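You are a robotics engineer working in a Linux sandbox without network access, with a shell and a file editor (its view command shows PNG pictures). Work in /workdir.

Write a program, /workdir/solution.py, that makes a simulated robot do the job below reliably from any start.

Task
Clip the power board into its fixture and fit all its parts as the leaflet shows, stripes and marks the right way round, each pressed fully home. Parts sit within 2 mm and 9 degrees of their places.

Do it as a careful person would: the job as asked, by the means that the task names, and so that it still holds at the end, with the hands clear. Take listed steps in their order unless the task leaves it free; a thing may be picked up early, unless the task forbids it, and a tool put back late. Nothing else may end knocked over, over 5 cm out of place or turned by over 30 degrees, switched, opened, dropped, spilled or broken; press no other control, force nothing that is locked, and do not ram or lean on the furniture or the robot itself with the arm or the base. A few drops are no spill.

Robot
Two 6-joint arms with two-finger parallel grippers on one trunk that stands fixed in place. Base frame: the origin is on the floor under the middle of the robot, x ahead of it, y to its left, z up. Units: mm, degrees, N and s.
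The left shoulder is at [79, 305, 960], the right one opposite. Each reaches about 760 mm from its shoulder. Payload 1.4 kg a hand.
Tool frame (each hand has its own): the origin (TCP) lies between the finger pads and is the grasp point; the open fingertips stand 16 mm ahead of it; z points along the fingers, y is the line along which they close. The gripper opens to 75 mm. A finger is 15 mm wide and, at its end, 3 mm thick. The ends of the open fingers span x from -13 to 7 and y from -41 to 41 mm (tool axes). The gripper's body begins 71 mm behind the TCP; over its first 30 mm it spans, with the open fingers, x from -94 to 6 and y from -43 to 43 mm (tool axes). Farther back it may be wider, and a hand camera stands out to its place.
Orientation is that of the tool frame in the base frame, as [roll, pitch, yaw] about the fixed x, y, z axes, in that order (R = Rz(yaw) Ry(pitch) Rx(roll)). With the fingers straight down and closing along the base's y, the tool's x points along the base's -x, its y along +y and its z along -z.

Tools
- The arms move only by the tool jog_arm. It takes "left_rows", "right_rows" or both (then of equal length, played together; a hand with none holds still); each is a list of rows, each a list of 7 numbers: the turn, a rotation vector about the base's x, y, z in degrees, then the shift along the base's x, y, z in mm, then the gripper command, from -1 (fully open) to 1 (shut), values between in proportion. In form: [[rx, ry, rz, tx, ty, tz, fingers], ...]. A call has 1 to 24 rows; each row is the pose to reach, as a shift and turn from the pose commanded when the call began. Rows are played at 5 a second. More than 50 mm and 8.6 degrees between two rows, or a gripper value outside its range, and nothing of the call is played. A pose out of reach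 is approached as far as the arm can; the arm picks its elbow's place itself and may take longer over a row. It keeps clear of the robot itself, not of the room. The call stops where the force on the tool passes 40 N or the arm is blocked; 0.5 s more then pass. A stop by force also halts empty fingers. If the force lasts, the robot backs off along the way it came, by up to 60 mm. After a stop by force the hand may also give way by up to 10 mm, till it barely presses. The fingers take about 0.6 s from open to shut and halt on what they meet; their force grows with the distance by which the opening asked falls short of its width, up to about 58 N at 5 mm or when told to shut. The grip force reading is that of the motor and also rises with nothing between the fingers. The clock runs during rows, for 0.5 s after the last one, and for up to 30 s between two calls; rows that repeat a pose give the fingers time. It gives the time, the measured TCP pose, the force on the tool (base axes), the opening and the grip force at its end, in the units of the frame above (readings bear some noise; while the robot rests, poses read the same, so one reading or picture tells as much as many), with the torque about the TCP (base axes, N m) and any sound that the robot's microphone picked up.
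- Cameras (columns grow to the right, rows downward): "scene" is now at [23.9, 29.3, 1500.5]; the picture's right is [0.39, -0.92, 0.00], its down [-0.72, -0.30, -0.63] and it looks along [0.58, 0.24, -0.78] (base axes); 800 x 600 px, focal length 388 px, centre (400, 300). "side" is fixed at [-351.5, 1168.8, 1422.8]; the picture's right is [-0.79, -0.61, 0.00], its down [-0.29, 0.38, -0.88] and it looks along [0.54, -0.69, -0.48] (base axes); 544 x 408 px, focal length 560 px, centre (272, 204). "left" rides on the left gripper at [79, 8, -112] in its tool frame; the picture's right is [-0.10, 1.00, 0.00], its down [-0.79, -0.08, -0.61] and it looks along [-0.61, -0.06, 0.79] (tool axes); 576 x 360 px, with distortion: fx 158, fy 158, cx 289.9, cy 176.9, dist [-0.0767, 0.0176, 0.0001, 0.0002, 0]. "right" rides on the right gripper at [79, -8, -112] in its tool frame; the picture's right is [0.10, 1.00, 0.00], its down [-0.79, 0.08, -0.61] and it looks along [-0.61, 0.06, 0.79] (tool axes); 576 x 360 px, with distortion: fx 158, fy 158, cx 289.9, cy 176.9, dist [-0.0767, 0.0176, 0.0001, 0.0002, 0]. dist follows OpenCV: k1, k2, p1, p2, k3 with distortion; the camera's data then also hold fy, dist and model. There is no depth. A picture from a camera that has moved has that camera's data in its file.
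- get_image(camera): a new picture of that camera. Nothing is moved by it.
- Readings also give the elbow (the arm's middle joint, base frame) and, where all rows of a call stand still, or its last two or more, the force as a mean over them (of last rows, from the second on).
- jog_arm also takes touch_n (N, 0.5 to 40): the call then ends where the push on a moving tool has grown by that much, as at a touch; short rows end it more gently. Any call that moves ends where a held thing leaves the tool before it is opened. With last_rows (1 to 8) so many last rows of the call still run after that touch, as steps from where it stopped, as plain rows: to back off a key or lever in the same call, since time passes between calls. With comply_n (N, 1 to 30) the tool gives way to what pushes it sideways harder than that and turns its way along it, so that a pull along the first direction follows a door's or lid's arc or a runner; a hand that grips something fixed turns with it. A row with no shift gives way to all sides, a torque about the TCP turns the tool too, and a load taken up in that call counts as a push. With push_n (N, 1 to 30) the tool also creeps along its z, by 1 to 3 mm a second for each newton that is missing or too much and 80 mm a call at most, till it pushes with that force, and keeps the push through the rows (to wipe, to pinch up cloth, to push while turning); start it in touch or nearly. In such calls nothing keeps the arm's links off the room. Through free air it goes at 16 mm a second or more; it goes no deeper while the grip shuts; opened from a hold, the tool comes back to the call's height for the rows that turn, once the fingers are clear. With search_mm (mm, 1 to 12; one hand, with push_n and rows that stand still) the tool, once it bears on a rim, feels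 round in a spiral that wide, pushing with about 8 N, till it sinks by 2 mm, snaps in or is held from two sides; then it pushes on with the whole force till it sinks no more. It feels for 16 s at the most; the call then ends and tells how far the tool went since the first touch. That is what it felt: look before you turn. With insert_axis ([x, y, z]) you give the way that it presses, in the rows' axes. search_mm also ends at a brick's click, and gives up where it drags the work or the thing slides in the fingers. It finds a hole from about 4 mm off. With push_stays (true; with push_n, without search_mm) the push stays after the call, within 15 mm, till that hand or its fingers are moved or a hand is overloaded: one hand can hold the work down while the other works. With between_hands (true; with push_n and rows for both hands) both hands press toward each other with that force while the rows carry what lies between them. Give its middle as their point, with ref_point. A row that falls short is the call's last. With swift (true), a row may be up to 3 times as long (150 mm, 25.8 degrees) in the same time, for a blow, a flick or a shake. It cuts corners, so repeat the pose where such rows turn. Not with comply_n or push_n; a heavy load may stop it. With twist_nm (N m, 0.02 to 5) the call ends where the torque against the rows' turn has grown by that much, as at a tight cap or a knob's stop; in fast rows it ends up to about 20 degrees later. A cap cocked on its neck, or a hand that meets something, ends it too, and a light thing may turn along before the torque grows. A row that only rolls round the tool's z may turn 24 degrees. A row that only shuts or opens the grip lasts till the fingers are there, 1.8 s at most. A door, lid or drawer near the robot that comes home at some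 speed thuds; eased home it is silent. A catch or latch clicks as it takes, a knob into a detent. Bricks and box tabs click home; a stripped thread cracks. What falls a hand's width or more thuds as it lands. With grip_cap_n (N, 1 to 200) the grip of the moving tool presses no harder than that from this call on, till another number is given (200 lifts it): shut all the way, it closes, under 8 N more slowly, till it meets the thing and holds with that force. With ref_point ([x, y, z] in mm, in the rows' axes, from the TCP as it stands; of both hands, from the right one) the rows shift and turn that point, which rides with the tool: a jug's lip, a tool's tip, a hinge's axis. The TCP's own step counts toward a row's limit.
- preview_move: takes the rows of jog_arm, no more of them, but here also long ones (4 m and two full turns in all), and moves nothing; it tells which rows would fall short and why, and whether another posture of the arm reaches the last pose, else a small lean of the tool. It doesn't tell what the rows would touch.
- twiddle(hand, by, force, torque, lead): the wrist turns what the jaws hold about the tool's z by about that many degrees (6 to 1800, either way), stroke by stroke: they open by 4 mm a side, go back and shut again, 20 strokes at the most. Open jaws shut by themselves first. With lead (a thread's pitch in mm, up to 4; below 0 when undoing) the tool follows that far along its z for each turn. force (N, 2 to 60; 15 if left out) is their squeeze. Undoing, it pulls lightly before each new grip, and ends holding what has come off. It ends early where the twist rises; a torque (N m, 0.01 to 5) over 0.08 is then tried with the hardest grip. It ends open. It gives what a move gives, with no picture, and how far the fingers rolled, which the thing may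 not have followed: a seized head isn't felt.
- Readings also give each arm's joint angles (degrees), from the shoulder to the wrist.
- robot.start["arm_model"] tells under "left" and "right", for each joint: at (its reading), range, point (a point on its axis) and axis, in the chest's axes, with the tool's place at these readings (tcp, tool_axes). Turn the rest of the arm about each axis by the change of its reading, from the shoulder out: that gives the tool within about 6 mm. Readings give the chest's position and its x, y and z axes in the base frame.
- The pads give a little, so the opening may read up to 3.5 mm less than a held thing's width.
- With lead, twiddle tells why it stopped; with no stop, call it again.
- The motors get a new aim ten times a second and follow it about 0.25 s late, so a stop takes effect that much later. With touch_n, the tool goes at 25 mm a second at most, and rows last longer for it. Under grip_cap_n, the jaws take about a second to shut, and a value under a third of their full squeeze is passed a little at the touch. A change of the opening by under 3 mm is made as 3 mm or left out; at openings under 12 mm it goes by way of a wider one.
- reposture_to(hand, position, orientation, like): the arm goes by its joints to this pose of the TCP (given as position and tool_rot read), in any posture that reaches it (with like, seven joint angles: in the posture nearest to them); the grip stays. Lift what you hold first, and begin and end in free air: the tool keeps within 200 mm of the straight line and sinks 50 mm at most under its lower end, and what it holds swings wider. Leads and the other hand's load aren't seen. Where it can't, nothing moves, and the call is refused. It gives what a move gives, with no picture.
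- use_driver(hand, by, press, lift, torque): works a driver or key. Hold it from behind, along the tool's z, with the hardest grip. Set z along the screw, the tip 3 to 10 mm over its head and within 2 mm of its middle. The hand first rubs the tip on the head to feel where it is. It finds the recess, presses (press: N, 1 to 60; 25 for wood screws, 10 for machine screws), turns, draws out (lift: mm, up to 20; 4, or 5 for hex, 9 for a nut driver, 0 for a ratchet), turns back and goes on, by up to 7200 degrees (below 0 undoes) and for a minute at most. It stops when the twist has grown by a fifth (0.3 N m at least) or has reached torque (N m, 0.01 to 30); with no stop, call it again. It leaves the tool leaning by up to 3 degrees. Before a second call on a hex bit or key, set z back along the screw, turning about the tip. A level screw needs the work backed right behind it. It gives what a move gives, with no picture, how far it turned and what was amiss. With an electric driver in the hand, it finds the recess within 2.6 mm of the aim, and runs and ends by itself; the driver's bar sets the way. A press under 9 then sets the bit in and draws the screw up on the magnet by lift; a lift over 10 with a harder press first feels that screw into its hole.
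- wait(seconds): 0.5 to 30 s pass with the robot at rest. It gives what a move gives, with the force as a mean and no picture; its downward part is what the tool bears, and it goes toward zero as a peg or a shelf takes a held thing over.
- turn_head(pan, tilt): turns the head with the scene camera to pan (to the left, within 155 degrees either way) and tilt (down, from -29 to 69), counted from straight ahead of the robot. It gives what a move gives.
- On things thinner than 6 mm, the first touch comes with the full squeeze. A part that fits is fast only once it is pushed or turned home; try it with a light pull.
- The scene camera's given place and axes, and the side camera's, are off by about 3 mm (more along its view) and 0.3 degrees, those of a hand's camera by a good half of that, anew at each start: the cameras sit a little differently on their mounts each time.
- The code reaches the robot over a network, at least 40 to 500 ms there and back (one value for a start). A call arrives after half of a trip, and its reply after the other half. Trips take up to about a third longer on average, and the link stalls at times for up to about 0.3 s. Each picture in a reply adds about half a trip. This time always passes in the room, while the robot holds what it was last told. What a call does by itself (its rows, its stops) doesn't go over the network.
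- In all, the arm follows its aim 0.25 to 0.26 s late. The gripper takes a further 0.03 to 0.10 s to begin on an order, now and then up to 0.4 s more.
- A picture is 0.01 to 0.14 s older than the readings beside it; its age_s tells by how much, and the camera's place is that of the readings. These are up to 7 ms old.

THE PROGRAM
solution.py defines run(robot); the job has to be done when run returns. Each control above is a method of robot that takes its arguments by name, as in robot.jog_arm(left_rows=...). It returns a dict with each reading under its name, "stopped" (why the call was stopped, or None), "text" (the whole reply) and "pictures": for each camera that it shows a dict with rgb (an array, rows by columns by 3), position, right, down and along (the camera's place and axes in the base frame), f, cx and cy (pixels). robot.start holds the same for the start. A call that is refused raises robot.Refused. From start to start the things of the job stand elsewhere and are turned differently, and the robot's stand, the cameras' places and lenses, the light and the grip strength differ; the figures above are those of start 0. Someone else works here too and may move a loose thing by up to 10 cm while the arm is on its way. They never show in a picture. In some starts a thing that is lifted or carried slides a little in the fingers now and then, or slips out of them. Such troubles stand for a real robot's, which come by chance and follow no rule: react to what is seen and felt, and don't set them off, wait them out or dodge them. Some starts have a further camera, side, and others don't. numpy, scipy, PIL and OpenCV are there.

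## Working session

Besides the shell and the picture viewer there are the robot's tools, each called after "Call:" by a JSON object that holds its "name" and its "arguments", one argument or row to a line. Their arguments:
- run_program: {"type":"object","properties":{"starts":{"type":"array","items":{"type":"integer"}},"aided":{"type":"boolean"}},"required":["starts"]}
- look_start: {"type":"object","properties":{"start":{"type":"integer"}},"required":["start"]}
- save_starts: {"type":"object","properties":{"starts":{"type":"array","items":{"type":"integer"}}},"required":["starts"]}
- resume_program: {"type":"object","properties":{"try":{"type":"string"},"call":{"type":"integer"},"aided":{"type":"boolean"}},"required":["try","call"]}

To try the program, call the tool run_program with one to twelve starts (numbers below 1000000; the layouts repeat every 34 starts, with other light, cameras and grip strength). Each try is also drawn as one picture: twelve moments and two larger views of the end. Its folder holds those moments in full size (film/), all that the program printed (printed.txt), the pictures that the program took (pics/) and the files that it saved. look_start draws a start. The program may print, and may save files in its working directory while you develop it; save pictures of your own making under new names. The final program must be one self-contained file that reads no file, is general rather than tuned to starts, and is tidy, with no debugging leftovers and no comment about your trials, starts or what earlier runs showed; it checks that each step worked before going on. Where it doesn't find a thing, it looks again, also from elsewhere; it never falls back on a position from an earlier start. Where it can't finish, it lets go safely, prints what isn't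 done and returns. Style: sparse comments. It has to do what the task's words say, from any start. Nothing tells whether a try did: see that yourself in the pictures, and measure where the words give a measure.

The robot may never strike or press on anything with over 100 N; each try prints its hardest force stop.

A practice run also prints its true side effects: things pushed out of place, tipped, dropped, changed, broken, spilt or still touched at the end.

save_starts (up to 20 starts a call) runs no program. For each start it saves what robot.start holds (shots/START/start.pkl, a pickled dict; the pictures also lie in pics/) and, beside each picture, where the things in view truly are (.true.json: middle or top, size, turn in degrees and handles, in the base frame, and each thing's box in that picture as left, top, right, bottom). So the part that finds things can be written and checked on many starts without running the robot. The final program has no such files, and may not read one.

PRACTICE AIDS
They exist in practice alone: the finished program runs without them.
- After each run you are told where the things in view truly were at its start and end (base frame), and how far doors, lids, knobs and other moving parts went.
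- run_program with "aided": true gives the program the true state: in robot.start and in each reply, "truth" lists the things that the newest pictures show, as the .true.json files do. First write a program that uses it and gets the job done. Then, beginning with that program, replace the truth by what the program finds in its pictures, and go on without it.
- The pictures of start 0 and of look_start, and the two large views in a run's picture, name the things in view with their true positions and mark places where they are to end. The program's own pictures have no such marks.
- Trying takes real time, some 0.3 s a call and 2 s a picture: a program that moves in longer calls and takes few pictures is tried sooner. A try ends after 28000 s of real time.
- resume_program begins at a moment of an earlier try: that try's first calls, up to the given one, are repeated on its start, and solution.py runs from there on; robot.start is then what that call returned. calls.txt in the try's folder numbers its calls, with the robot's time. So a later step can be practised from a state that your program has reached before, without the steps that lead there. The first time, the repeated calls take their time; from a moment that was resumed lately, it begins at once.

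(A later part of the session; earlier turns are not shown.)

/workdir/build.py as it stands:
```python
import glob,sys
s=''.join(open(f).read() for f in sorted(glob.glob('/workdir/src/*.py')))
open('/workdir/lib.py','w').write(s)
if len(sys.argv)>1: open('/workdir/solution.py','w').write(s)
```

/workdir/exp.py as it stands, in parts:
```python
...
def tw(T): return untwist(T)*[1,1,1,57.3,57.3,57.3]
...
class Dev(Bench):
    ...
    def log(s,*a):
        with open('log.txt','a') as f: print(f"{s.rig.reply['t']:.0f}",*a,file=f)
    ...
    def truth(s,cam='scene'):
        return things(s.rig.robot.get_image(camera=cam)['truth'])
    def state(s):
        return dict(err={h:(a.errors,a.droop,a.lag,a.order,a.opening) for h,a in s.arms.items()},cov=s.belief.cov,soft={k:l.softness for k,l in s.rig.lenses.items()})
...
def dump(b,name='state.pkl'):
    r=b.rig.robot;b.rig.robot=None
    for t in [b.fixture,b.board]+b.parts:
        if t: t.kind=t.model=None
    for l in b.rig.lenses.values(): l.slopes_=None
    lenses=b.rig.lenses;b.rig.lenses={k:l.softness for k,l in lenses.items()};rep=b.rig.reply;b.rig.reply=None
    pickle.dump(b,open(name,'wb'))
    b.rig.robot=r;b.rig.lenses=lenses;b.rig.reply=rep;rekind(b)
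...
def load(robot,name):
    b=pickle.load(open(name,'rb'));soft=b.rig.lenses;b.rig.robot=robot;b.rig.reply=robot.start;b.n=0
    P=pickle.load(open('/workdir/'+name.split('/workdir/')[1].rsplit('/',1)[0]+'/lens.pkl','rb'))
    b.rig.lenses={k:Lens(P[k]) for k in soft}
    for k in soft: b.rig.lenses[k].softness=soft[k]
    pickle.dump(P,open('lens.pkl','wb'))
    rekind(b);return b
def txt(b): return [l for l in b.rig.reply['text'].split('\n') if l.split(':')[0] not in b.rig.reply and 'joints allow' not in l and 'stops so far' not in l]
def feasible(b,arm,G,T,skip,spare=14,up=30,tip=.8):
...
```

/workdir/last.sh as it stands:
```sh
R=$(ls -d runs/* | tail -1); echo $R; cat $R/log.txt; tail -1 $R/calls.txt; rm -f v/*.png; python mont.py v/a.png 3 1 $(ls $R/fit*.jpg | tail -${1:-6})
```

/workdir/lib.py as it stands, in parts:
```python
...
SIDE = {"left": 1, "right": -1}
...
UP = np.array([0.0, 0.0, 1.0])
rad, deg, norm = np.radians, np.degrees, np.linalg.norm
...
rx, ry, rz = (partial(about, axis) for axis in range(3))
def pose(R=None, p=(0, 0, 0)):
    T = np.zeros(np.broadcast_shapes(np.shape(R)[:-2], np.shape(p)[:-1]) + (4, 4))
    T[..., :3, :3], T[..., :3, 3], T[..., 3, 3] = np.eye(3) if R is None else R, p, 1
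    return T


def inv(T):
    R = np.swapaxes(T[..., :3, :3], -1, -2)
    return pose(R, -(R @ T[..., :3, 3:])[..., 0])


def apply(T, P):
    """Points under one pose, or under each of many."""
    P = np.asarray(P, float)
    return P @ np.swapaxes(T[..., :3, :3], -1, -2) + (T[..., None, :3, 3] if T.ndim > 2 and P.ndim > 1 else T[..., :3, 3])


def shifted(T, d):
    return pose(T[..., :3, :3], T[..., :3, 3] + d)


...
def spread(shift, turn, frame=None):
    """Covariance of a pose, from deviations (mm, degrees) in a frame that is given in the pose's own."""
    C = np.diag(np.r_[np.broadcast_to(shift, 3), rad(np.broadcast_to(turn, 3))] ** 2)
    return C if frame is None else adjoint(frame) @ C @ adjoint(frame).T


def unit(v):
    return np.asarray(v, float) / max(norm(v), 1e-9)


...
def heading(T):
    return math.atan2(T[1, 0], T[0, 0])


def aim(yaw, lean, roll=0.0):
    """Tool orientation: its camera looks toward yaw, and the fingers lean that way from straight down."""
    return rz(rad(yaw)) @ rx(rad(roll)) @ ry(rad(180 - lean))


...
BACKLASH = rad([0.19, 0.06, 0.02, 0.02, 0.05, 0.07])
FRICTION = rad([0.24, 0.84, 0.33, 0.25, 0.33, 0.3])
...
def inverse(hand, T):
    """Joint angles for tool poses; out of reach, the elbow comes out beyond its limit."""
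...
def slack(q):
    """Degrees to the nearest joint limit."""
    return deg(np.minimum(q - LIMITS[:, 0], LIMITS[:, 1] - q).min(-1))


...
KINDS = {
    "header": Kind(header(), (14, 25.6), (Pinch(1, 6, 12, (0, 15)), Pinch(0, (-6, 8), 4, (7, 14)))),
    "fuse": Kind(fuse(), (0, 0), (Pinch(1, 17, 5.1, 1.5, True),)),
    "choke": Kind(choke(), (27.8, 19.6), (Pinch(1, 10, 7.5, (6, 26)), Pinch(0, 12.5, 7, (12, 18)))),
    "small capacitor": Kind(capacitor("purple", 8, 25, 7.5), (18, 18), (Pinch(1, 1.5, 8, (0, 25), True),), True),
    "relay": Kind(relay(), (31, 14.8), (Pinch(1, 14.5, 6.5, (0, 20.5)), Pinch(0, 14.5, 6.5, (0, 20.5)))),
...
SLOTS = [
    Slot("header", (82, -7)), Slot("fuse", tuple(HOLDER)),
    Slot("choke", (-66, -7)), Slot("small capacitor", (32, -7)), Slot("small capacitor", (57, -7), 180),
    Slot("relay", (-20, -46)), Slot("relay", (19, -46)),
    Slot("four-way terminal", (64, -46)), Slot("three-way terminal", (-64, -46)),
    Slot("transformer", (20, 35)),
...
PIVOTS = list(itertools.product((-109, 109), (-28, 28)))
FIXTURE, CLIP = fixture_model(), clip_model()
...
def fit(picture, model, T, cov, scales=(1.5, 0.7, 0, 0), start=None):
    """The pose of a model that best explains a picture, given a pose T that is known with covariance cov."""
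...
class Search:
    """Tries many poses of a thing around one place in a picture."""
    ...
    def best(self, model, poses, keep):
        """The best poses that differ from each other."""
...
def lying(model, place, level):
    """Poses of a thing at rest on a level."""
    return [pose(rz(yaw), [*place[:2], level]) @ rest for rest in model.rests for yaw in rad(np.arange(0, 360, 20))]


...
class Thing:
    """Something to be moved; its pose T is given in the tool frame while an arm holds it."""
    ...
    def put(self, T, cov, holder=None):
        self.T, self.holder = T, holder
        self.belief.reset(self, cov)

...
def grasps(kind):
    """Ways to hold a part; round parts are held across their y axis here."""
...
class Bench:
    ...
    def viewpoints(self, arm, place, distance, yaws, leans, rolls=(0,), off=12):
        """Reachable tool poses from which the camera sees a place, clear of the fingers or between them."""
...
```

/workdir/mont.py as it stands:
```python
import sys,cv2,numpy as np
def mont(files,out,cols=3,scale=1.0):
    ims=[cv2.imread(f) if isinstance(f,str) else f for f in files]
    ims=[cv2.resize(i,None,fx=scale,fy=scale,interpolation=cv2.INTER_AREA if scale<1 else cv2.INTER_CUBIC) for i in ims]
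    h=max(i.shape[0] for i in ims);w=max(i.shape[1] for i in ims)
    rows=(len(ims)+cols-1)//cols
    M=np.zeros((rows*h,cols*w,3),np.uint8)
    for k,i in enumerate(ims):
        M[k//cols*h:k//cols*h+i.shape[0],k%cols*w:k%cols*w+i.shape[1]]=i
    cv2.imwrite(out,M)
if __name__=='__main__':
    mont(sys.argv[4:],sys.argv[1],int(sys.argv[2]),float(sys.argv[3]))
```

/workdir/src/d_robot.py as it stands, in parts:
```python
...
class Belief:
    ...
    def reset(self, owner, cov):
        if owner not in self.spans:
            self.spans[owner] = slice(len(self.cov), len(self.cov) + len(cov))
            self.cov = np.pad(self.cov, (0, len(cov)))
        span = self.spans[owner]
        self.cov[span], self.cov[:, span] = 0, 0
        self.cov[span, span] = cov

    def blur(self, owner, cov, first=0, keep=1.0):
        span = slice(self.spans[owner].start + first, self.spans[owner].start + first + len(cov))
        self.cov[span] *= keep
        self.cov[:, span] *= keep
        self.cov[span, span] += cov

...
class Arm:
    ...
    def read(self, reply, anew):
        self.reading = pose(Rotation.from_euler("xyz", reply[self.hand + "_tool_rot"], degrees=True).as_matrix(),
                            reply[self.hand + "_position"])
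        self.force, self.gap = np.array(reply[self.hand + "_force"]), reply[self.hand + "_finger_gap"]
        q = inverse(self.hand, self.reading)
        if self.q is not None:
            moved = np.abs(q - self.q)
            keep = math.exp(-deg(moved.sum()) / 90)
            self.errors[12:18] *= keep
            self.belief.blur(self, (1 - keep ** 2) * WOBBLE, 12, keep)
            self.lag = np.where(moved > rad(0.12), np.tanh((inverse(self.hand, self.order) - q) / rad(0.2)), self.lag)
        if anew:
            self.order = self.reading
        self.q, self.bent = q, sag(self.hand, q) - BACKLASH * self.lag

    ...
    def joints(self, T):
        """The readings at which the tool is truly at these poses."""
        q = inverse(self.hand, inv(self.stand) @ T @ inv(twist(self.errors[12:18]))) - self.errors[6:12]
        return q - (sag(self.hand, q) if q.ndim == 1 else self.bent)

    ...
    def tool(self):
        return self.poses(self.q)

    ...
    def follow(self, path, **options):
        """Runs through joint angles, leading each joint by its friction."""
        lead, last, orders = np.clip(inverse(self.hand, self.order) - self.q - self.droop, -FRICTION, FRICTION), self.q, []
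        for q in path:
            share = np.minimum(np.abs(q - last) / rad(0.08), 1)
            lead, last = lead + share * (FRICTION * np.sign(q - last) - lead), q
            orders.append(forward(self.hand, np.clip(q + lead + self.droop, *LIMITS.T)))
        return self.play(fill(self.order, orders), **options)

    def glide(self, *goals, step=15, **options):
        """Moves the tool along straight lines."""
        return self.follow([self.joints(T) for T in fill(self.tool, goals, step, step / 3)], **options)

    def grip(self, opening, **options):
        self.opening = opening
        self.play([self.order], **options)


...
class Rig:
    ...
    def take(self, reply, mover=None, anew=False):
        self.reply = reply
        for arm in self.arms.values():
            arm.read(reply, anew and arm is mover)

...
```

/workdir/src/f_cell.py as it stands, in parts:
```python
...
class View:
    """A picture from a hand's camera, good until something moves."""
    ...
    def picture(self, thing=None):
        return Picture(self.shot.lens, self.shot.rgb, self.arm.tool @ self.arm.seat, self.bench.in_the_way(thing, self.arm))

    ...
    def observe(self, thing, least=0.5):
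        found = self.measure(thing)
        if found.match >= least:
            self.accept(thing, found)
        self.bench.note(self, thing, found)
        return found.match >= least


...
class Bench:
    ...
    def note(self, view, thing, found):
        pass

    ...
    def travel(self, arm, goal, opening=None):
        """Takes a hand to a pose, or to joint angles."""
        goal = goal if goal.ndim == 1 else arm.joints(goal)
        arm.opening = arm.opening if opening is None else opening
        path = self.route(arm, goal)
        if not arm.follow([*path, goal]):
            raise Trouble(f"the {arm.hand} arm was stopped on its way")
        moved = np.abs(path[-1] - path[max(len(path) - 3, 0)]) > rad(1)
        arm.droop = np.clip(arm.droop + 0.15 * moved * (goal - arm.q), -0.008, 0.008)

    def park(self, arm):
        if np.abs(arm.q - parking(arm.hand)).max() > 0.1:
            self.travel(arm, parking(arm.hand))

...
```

```bash
cd /workdir
python - <<'E'
p='/workdir/src/d_robot.py'; s=open(p).read()
s=s.replace('''            self.lag = np.where(moved > rad(0.12), np.tanh((inverse(self.hand, self.order) - q) / rad(0.2)), self.lag)
''','''            pull = np.tanh((inverse(self.hand, self.order) - self.droop - q) / (0.4 * FRICTION))
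            self.lag = np.where(moved > rad(0.6), pull, np.clip(self.lag + (q - self.q) / BACKLASH, -1, 1))
''')
s=s.replace('''        lead, last, orders = np.clip(inverse(self.hand, self.order) - self.q - self.droop, -FRICTION, FRICTION), self.q, []
        for q in path:
            share = np.minimum(np.abs(q - last) / rad(0.08), 1)
            lead, last = lead + share * (FRICTION * np.sign(q - last) - lead), q
''','''        most, last, orders = FRICTION + BACKLASH, self.q - BACKLASH * self.lag, []
        lead = np.clip(inverse(self.hand, self.order) - last - self.droop, -most, most)
        for q in path:
            share = np.minimum(np.abs(q - last) / rad(0.08), 1)
            lead, last = lead + share * (most * np.sign(q - last) - lead), q
''')
s=s.replace('''    def grip(self, opening''','''    def reset(self):
        """Makes the robot's order known again, in free air."""
        turn = Rotation.from_matrix(self.reading[:3, :3]).as_euler("xyz", degrees=True)
        self.order = self.reading
        self.rig.take(self.rig.robot.reposture_to(hand=self.hand, position=self.order[:3, 3].tolist(), orientation=turn.tolist(),
                                                  like=self.rig.reply[self.hand + "_joint angles"]))

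    def grip(self, opening''')
open(p,'w').write(s)
p='/workdir/src/f_cell.py'; s=open(p).read()
s=s.replace("(goal - arm.q), -0.008","(goal + BACKLASH * arm.lag - arm.q), -0.008")
open(p,'w').write(s)
s=open('exp.py').read().replace("if l.split(':')[0] not in b.rig.reply and","if (l.split(':')[0] not in b.rig.reply or l.startswith('stopped')) and")
s=s.replace("and 'stops so far' not in l]","and 'stops so far' not in l]+[b.rig.reply['stopped']]")
open('exp.py','w').write(s)
E
python build.py
cat > solution.py <<'E'
import sys; sys.path.insert(0,'/workdir')
from exp import *
def clip_angle(b,a,p):
    v=View(b,a);v.observe(b.board)
    P=v.picture(None);sg=np.sign(p[1]);best=None
    for t in np.arange(0,91,15):
        T=b.fixture.T@pose(rz(rad(sg*(90+np.sign(p[0])*t))),(*p,0))
        e=fit(P,CLIP,T,spread(1,(.3,.3,6)),(.8,0))
        if e.last and(best is None or e.last.gain>best.last.gain): best=e
    b.note(v,b.board,best)
    return deg(heading(inv(b.fixture.T)@best.T))
def run(robot):
    b=load(robot,'/workdir/runs/014_start17/state.pkl');a=b.arms['left'];B=b.board
    a.glide(shifted(a.tool,45*UP));b.log('lead',a.order[:3,3]-a.reading[:3,3]);a.reset();b.log(txt(b),a.order[:3,3]-a.reading[:3,3])
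    v=View(b,a);b.belief.blur(B,spread(1,.5));v.observe(B);v.observe(b.fixture);b.log('board',tw(inv(b.fixture.T)@B.T))
    for p in PIVOTS:
        h='left' if p[0]<0 else 'right'
        if h!=a.hand: b.park(a);a=b.arms[h]
        sg=np.sign(p[1]);C=b.fixture.T@pose(None,(*p,0));r=C[:3,3]-[60,300*SIDE[h],0];best=None
        for lean in (0,5,10,15,20,25,30,35):
          for flip in (1,-1):
            z=aim(deg(math.atan2(r[1],r[0])),lean)[:,2];Ts=[]
            for t in np.arange(0,97,8):
                d=C[:3,:3]@rz(rad(sg*(90+np.sign(p[0])*t)))[:,0];y=flip*unit(np.cross(z,d));x=np.cross(y,z)
                Ts.append(pose(np.stack([x,y,z],1),C[:3,3]+3*d+7.5*UP-16*z-.75*x))
            sl=slack(a.joints(np.array(Ts))).min()
            if best is None or min(sl,10)>best[0]: best=(min(sl,10),lean,Ts)
        sl,lean,Ts=best;b.log('clip',p,sl,lean)
        b.travel(a,shifted(Ts[0],22*UP),16);b.log('angle',clip_angle(b,a,p))
        a.glide(Ts[0],Ts[0],step=8);b.log('miss',a.tool[:3,3]-Ts[0][:3,3]);a.grip(0);b.log('gap',a.gap)
        a.glide(*Ts[1:],Ts[-1],step=24);b.log('miss',tw(inv(Ts[-1])@a.tool),a.force,b.rig.reply[h+'_torque'],a.gap,txt(b))
        a.grip(16);a.glide(shifted(a.tool,25*UP));b.log('angle',clip_angle(b,a,p));b.clips[p]=math.pi*(p[0]>0)
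    dump(b)
E
```

```text
(no output)
```

Call:
{"name": "resume_program", "arguments": {
  "try": "014_start17",
  "call": 86,
  "aided": true
}}

```text
start 17: the program ran to its end; ended at 237 s after 37 calls; force stops 1, the hardest at 40 N; side effects: none; picture: runs/016_start17/film.png
truly, at the start (base frame, mm): power board middle [608.0, 369.0, 764.0], turned -36.0 degrees; signal header middle [605.0, -150.0, 746.0], turned 17.0 degrees; small capacitor middle [217.0, -422.0, 748.0], turned 177.0 degrees; small capacitor middle [251.0, -343.0, 748.0], turned -71.0 degrees; board relay middle [574.0, -304.0, 753.0], turned 47.0 degrees; board relay middle [525.0, -223.0, 753.0], turned -139.0 degrees; ring choke middle [318.0, 232.0, 756.0], turned -114.0 degrees; transformer middle [280.0, -301.0, 760.0], turned -69.0 degrees; three-way terminal middle [331.0, 23.0, 747.0], turned 63.0 degrees; four-way terminal middle [442.0, -216.0, 747.0], turned 20.0 degrees; large capacitor middle [274.0, -38.0, 752.0], turned -55.0 degrees; large capacitor middle [296.0, 126.0, 752.0], turned -107.0 degrees; finned regulator middle [599.0, -404.0, 751.0], turned -30.0 degrees; cartridge fuse middle [270.0, -229.0, 745.0], turned 95.0 degrees; front right swing clip middle [402.0, -147.0, 759.0], turned to 0.0 degrees (shut 0.0, open 90.0); front left swing clip middle [435.0, 68.0, 759.0], turned to 0.0 degrees (shut 0.0, open 90.0)
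truly, at the end (base frame, mm): power board middle [450.0, -44.0, 760.0], turned -99.0 degrees; signal header middle [605.0, -150.0, 746.0], turned 17.0 degrees; small capacitor middle [217.0, -422.0, 748.0], turned 177.0 degrees; small capacitor middle [251.0, -343.0, 748.0], turned -71.0 degrees; board relay middle [574.0, -304.0, 753.0], turned 47.0 degrees; board relay middle [525.0, -223.0, 753.0], turned -139.0 degrees; ring choke middle [318.0, 232.0, 756.0], turned -114.0 degrees; transformer middle [280.0, -301.0, 760.0], turned -69.0 degrees; three-way terminal middle [331.0, 23.0, 747.0], turned 63.0 degrees; four-way terminal middle [442.0, -216.0, 747.0], turned 20.0 degrees; large capacitor middle [274.0, -38.0, 752.0], turned -55.0 degrees; large capacitor middle [296.0, 126.0, 752.0], turned -107.0 degrees; finned regulator middle [599.0, -404.0, 751.0], turned -30.0 degrees; cartridge fuse middle [270.0, -229.0, 745.0], turned 95.0 degrees; back right swing clip middle [462.0, -152.0, 759.0], turned to 90.0 degrees (shut 0.0, open 90.0); front right swing clip middle [406.0, -144.0, 759.0], turned to 80.5 degrees (shut 0.0, open 90.0)
truly, parts that move: front right swing clip turns from 0 (shut) to 90 (open) degrees: 0 at the start, 0 to 80.5 on the way, 80.5 at the end; front left swing clip turns from 0 (shut) to 90 (open) degrees: 0 at the start, 0 to 90 on the way, 90 at the end; back left swing clip turns from 0 (shut) to 90 (open) degrees: 0 at the start, 0 to 90 on the way, 90 at the end; back right swing clip turns from 0 (shut) to 90 (open) degrees: 0 at the start, 0 to 90 on the way, 90 at the end
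```

```bash
cd /workdir && sh last.sh 12 | grep -v ' see '
```

```text
runs/016_start17
172 lead [ 19.01 -11.98  31.76]
173 [None] [ 0.  -0.9  0.9]
173 board [-0.9  -0.51  1.06  0.17 -0.06 -0.04]
173 clip (-109, -28) 8.652260127700403 35
178 angle -86.95819573184372
180 miss [ 1.49 -0.78  0.17]
181 gap 10.4
185 miss [-0.34 -2.94 -2.66 -0.12 -0.21  0.83] [-6.   7.7 13.2] [0.42, 0.46, -0.1] 8.7 [None]
188 angle -9.460525808745334
188 clip (-109, 28) 10 5
193 angle 92.96098880422458
195 miss [-0.22 -0.58  0.12]
196 gap 5.1
201 miss [ 1.89  1.19  0.06 -0.17 -1.33 -4.69] [ 3.5 -2.7  0.2] [-0.09, 0.48, 0.74] 5.7 [None]
203 angle 1.6404151634835316
210 clip (109, -28) 2.298534196167798 35
215 angle -95.48857726510053
216 miss [-3.86 -0.49 -0.22]
218 gap 11.0
221 miss [  5.94   1.45  -1.79  -0.37   2.78 -14.  ] [-1.3 -2.1  4.4] [-0.03, 0.49, -0.06] 8.9 ['stopped in row 13 (right hand): the force on the tool passed its limit at 40 N (the readings are from after the stop); the commanded pose is now the measured one', 'stopped in row 13 (right hand): the force on the tool passed its limit at 40 N (the readings are from after the stop); the commanded pose is now the measured one']
223 angle -166.69972790840148
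223 clip (109, 28) 10 0
227 angle 92.30052525123011
229 miss [-2.21 -0.34 -3.64]
230 gap 9.9
234 miss [ 2.62 -0.49  3.54  0.23 -0.24  4.57] [2.2 0.5 0.9] [-0.21, 0.18, -0.88] 10.1 [None]
237 angle 179.96150557022435
123 237.1 s get_image
```

View /workdir/v/a.png

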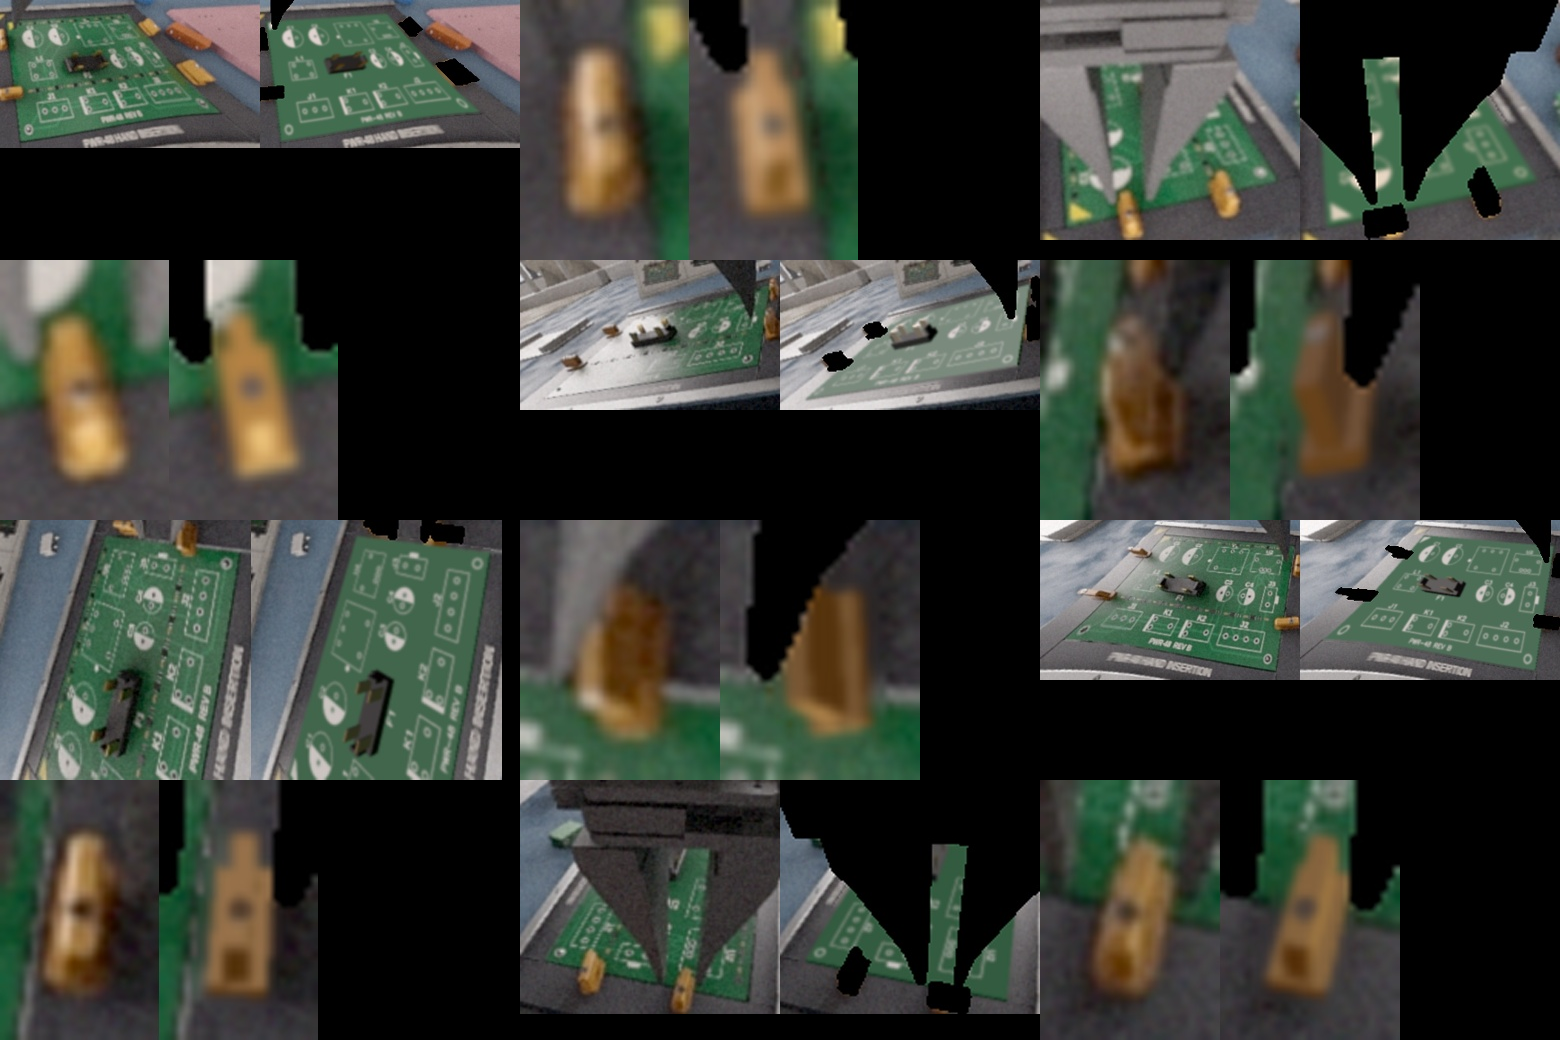

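```bash
cd /workdir && cat >> exp.py <<'E'
def slot_pose(b,s): return b.board.T@pose(rz(rad(s.turn)),(*s.place,0))
def spot(b,a,name,c):
    M=KINDS[name].model;c=np.array(c,float)
    V=b.viewpoints(a,c,125,(0,-25,25),(30,40,50),off=3);b.travel(a,V[np.argmin(np.abs(V[:,2,2]+.85)+np.abs(a.joints(V)[:,5]))],75)
    v=View(b,a);P=v.picture();S=Search(P,c,norm(M.box.half),12);out=[]
    for g,T in S.best(M,lying(M,c,740),4):
        e=fit(P,M,T,spread((4,4,2),(4,4,12),pose(T[:3,:3].T,M.middle)),(1.2,.7,0,0))
        if e.last: out.append((e.last.gain,e))
    out.sort(key=lambda o:-o[0]);b.log(name,[(int(g),round(e.match,2)) for g,e in out]);T=out[0][1].T
    t=Thing(b.belief,name,KINDS[name],T,spread((5,5,.7),(3,3,10),pose(T[:3,:3].T,M.middle)));b.parts.append(t);v.observe(t,.3);b.log(t.middle,tw(t.T))
    return t
def take(b,a,t,g,w):
    b.travel(a,shifted(t.T@g,28*UP),w+16);View(b,a).observe(t,.3)
    a.glide(t.T@g,t.T@g,step=8);b.log('miss',tw(inv(t.T@g)@a.tool))
    a.grip(0);b.log('gap',a.gap)
    T=inv(a.tool)@t.T;y=apply(inv(g),t.model.middle);m=apply(T,t.model.middle)
    T=inv(g).copy();T[[0,2],3]+=(m-y)[[0,2]]
    t.put(T,spread((1.5,.3,1.5),(1,4,1),pose(T[:3,:3].T,t.model.middle)),a)
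    a.glide(shifted(a.tool,40*UP),step=12);View(b,a).observe(t,.3);b.log('held',tw(t.T@g))
E
cat > solution.py <<'E'
import sys; sys.path.insert(0,'/workdir')
from exp import *
def run(robot):
    b=load(robot,'/workdir/runs/016_start17/state.pkl');a=b.arms['right'];B=b.board
    t=spot(b,a,'relay',(525,-223,753));goal=slot_pose(b,SLOTS[6])
    G,c=feasible(b,a,grasps(t.kind),goal,[t],8);G.weakness=c
    G,c=feasible(b,a,G,t.T,[t]);b.log(len(G),np.sort(c)[:5])
    if not len(G): dump(b);return
    k=np.argmin(c);g=G.T[k];w=G.width[k];b.log(w,tw(g),deg(a.joints(t.T@g)),deg(a.joints(goal@g)))
    take(b,a,t,g,w)
    b.travel(a,shifted(goal,20*UP)@inv(t.T));v=View(b,a);v.observe(B);v.observe(t,.3);b.log('held',tw(t.T@g))
    b.log([x for x in b.truth('right') if x['name'] in('power board','board relay')],tw(t.world),tw(B.T))
    dump(b)
E
```

```text
(no output)
```

Call:
{"name": "resume_program", "arguments": {
  "try": "016_start17",
  "call": 123,
  "aided": true
}}

```text
start 17: the program ran to its end; ended at 253 s after 11 calls; force stops 1, the hardest at 40 N; side effects: pb relay2 is still touched; picture: runs/017_start17/film.png
truly, at the start (base frame, mm): power board middle [608.0, 369.0, 764.0], turned -36.0 degrees; signal header middle [605.0, -150.0, 746.0], turned 17.0 degrees; small capacitor middle [217.0, -422.0, 748.0], turned 177.0 degrees; small capacitor middle [251.0, -343.0, 748.0], turned -71.0 degrees; board relay middle [574.0, -304.0, 753.0], turned 47.0 degrees; board relay middle [525.0, -223.0, 753.0], turned -139.0 degrees; ring choke middle [318.0, 232.0, 756.0], turned -114.0 degrees; transformer middle [280.0, -301.0, 760.0], turned -69.0 degrees; three-way terminal middle [331.0, 23.0, 747.0], turned 63.0 degrees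; four-way terminal middle [442.0, -216.0, 747.0], turned 20.0 degrees; large capacitor middle [274.0, -38.0, 752.0], turned -55.0 degrees; large capacitor middle [296.0, 126.0, 752.0], turned -107.0 degrees; finned regulator middle [599.0, -404.0, 751.0], turned -30.0 degrees; cartridge fuse middle [270.0, -229.0, 745.0], turned 95.0 degrees; front right swing clip middle [402.0, -147.0, 759.0], turned to 0.0 degrees (shut 0.0, open 90.0); front left swing clip middle [435.0, 68.0, 759.0], turned to 0.0 degrees (shut 0.0, open 90.0)
truly, at the end (base frame, mm): power board middle [450.0, -44.0, 760.0], turned -99.0 degrees; signal header middle [605.0, -150.0, 746.0], turned 17.0 degrees; small capacitor middle [217.0, -422.0, 748.0], turned 177.0 degrees; small capacitor middle [251.0, -343.0, 748.0], turned -71.0 degrees; board relay middle [574.0, -304.0, 753.0], turned 47.0 degrees; board relay middle [398.0, -59.0, 779.0], turned -97.0 degrees; ring choke middle [318.0, 232.0, 756.0], turned -114.0 degrees; transformer middle [280.0, -301.0, 760.0], turned -69.0 degrees; three-way terminal middle [331.0, 23.0, 747.0], turned 63.0 degrees; four-way terminal middle [442.0, -216.0, 747.0], turned 20.0 degrees; large capacitor middle [274.0, -38.0, 752.0], turned -55.0 degrees; large capacitor middle [296.0, 126.0, 752.0], turned -107.0 degrees; finned regulator middle [599.0, -404.0, 751.0], turned -30.0 degrees; cartridge fuse middle [270.0, -229.0, 745.0], turned 95.0 degrees; front right swing clip middle [406.0, -144.0, 759.0], turned to 80.5 degrees (shut 0.0, open 90.0); back right swing clip middle [462.0, -152.0, 759.0], turned to 90.0 degrees (shut 0.0, open 90.0)
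truly, parts that move: front right swing clip turns from 0 (shut) to 90 (open) degrees: 0 at the start, 0 to 80.5 on the way, 80.5 at the end; front left swing clip turns from 0 (shut) to 90 (open) degrees: 0 at the start, 0 to 90 on the way, 90 at the end; back left swing clip turns from 0 (shut) to 90 (open) degrees: 0 at the start, 0 to 90 on the way, 90 at the end; back right swing clip turns from 0 (shut) to 90 (open) degrees: 0 at the start, 0 to 90 on the way, 90 at the end
```

```bash
cd /workdir && sh last.sh 6 | cut -c1-700
```

```text
runs/017_start17
241 relay [(386, np.float32(0.74)), (147, np.float32(0.42))]
241 see 1 right relay 0.74
241 [ 527.22 -222.55  752.95] [ 527.34 -222.29  742.73    1.57    1.49 -139.11]
241 747 [0.33 0.34 0.34 0.34 0.34]
241 13 [  4.65   0.    22.63 173.88   0.   -46.59] [  6.81  40.85 103.18   6.45 -16.09 -32.8 ] [ 32.51  33.35 112.4   10.38 -20.64 -47.88]
245 see 2 right relay 0.78
247 miss [ 0.25  1.29  1.48 -0.14 -0.17 -0.32]
248 gap 12.2
249 see 3 right relay 0.76
249 held [-0.91  0.16 -1.16  0.47  0.35  0.28]
252 see 4 right board 0.57
252 see 5 right relay 0.58
252 held [-1.34  0.1  -0.89  0.51  1.34  0.56]
252 [{'name': 'power board', 'centre': [450.0, -44.0, 760.0], 'size': [200.0, 130.0, 21.0], 'yaw': -99.0, 'tilt': 0, 'foot_top_z': [750.0, 771.0]}, {'name': 'board relay', 'centre': [574.0, -304.0, 753.0], 'size': [29.0, 13.0, 26.0], 'yaw': 47.0, 'tilt': 0, 'foot_top_z': [740.0, 765.0]}, {'name': 'board relay', 'centre': [398.0, -59.0, 779.0], 'size': [29.0, 13.0, 26.0], 'yaw': -97.0, 'tilt': 1, 'foot_top_z': [766.0, 792.0]}] [398.73 -54.73 769.5   -1.09  -0.9  -98.32] [449.82 -43.48 752.87   0.21  -0.05 -98.66]
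134 252.9 s get_image
```

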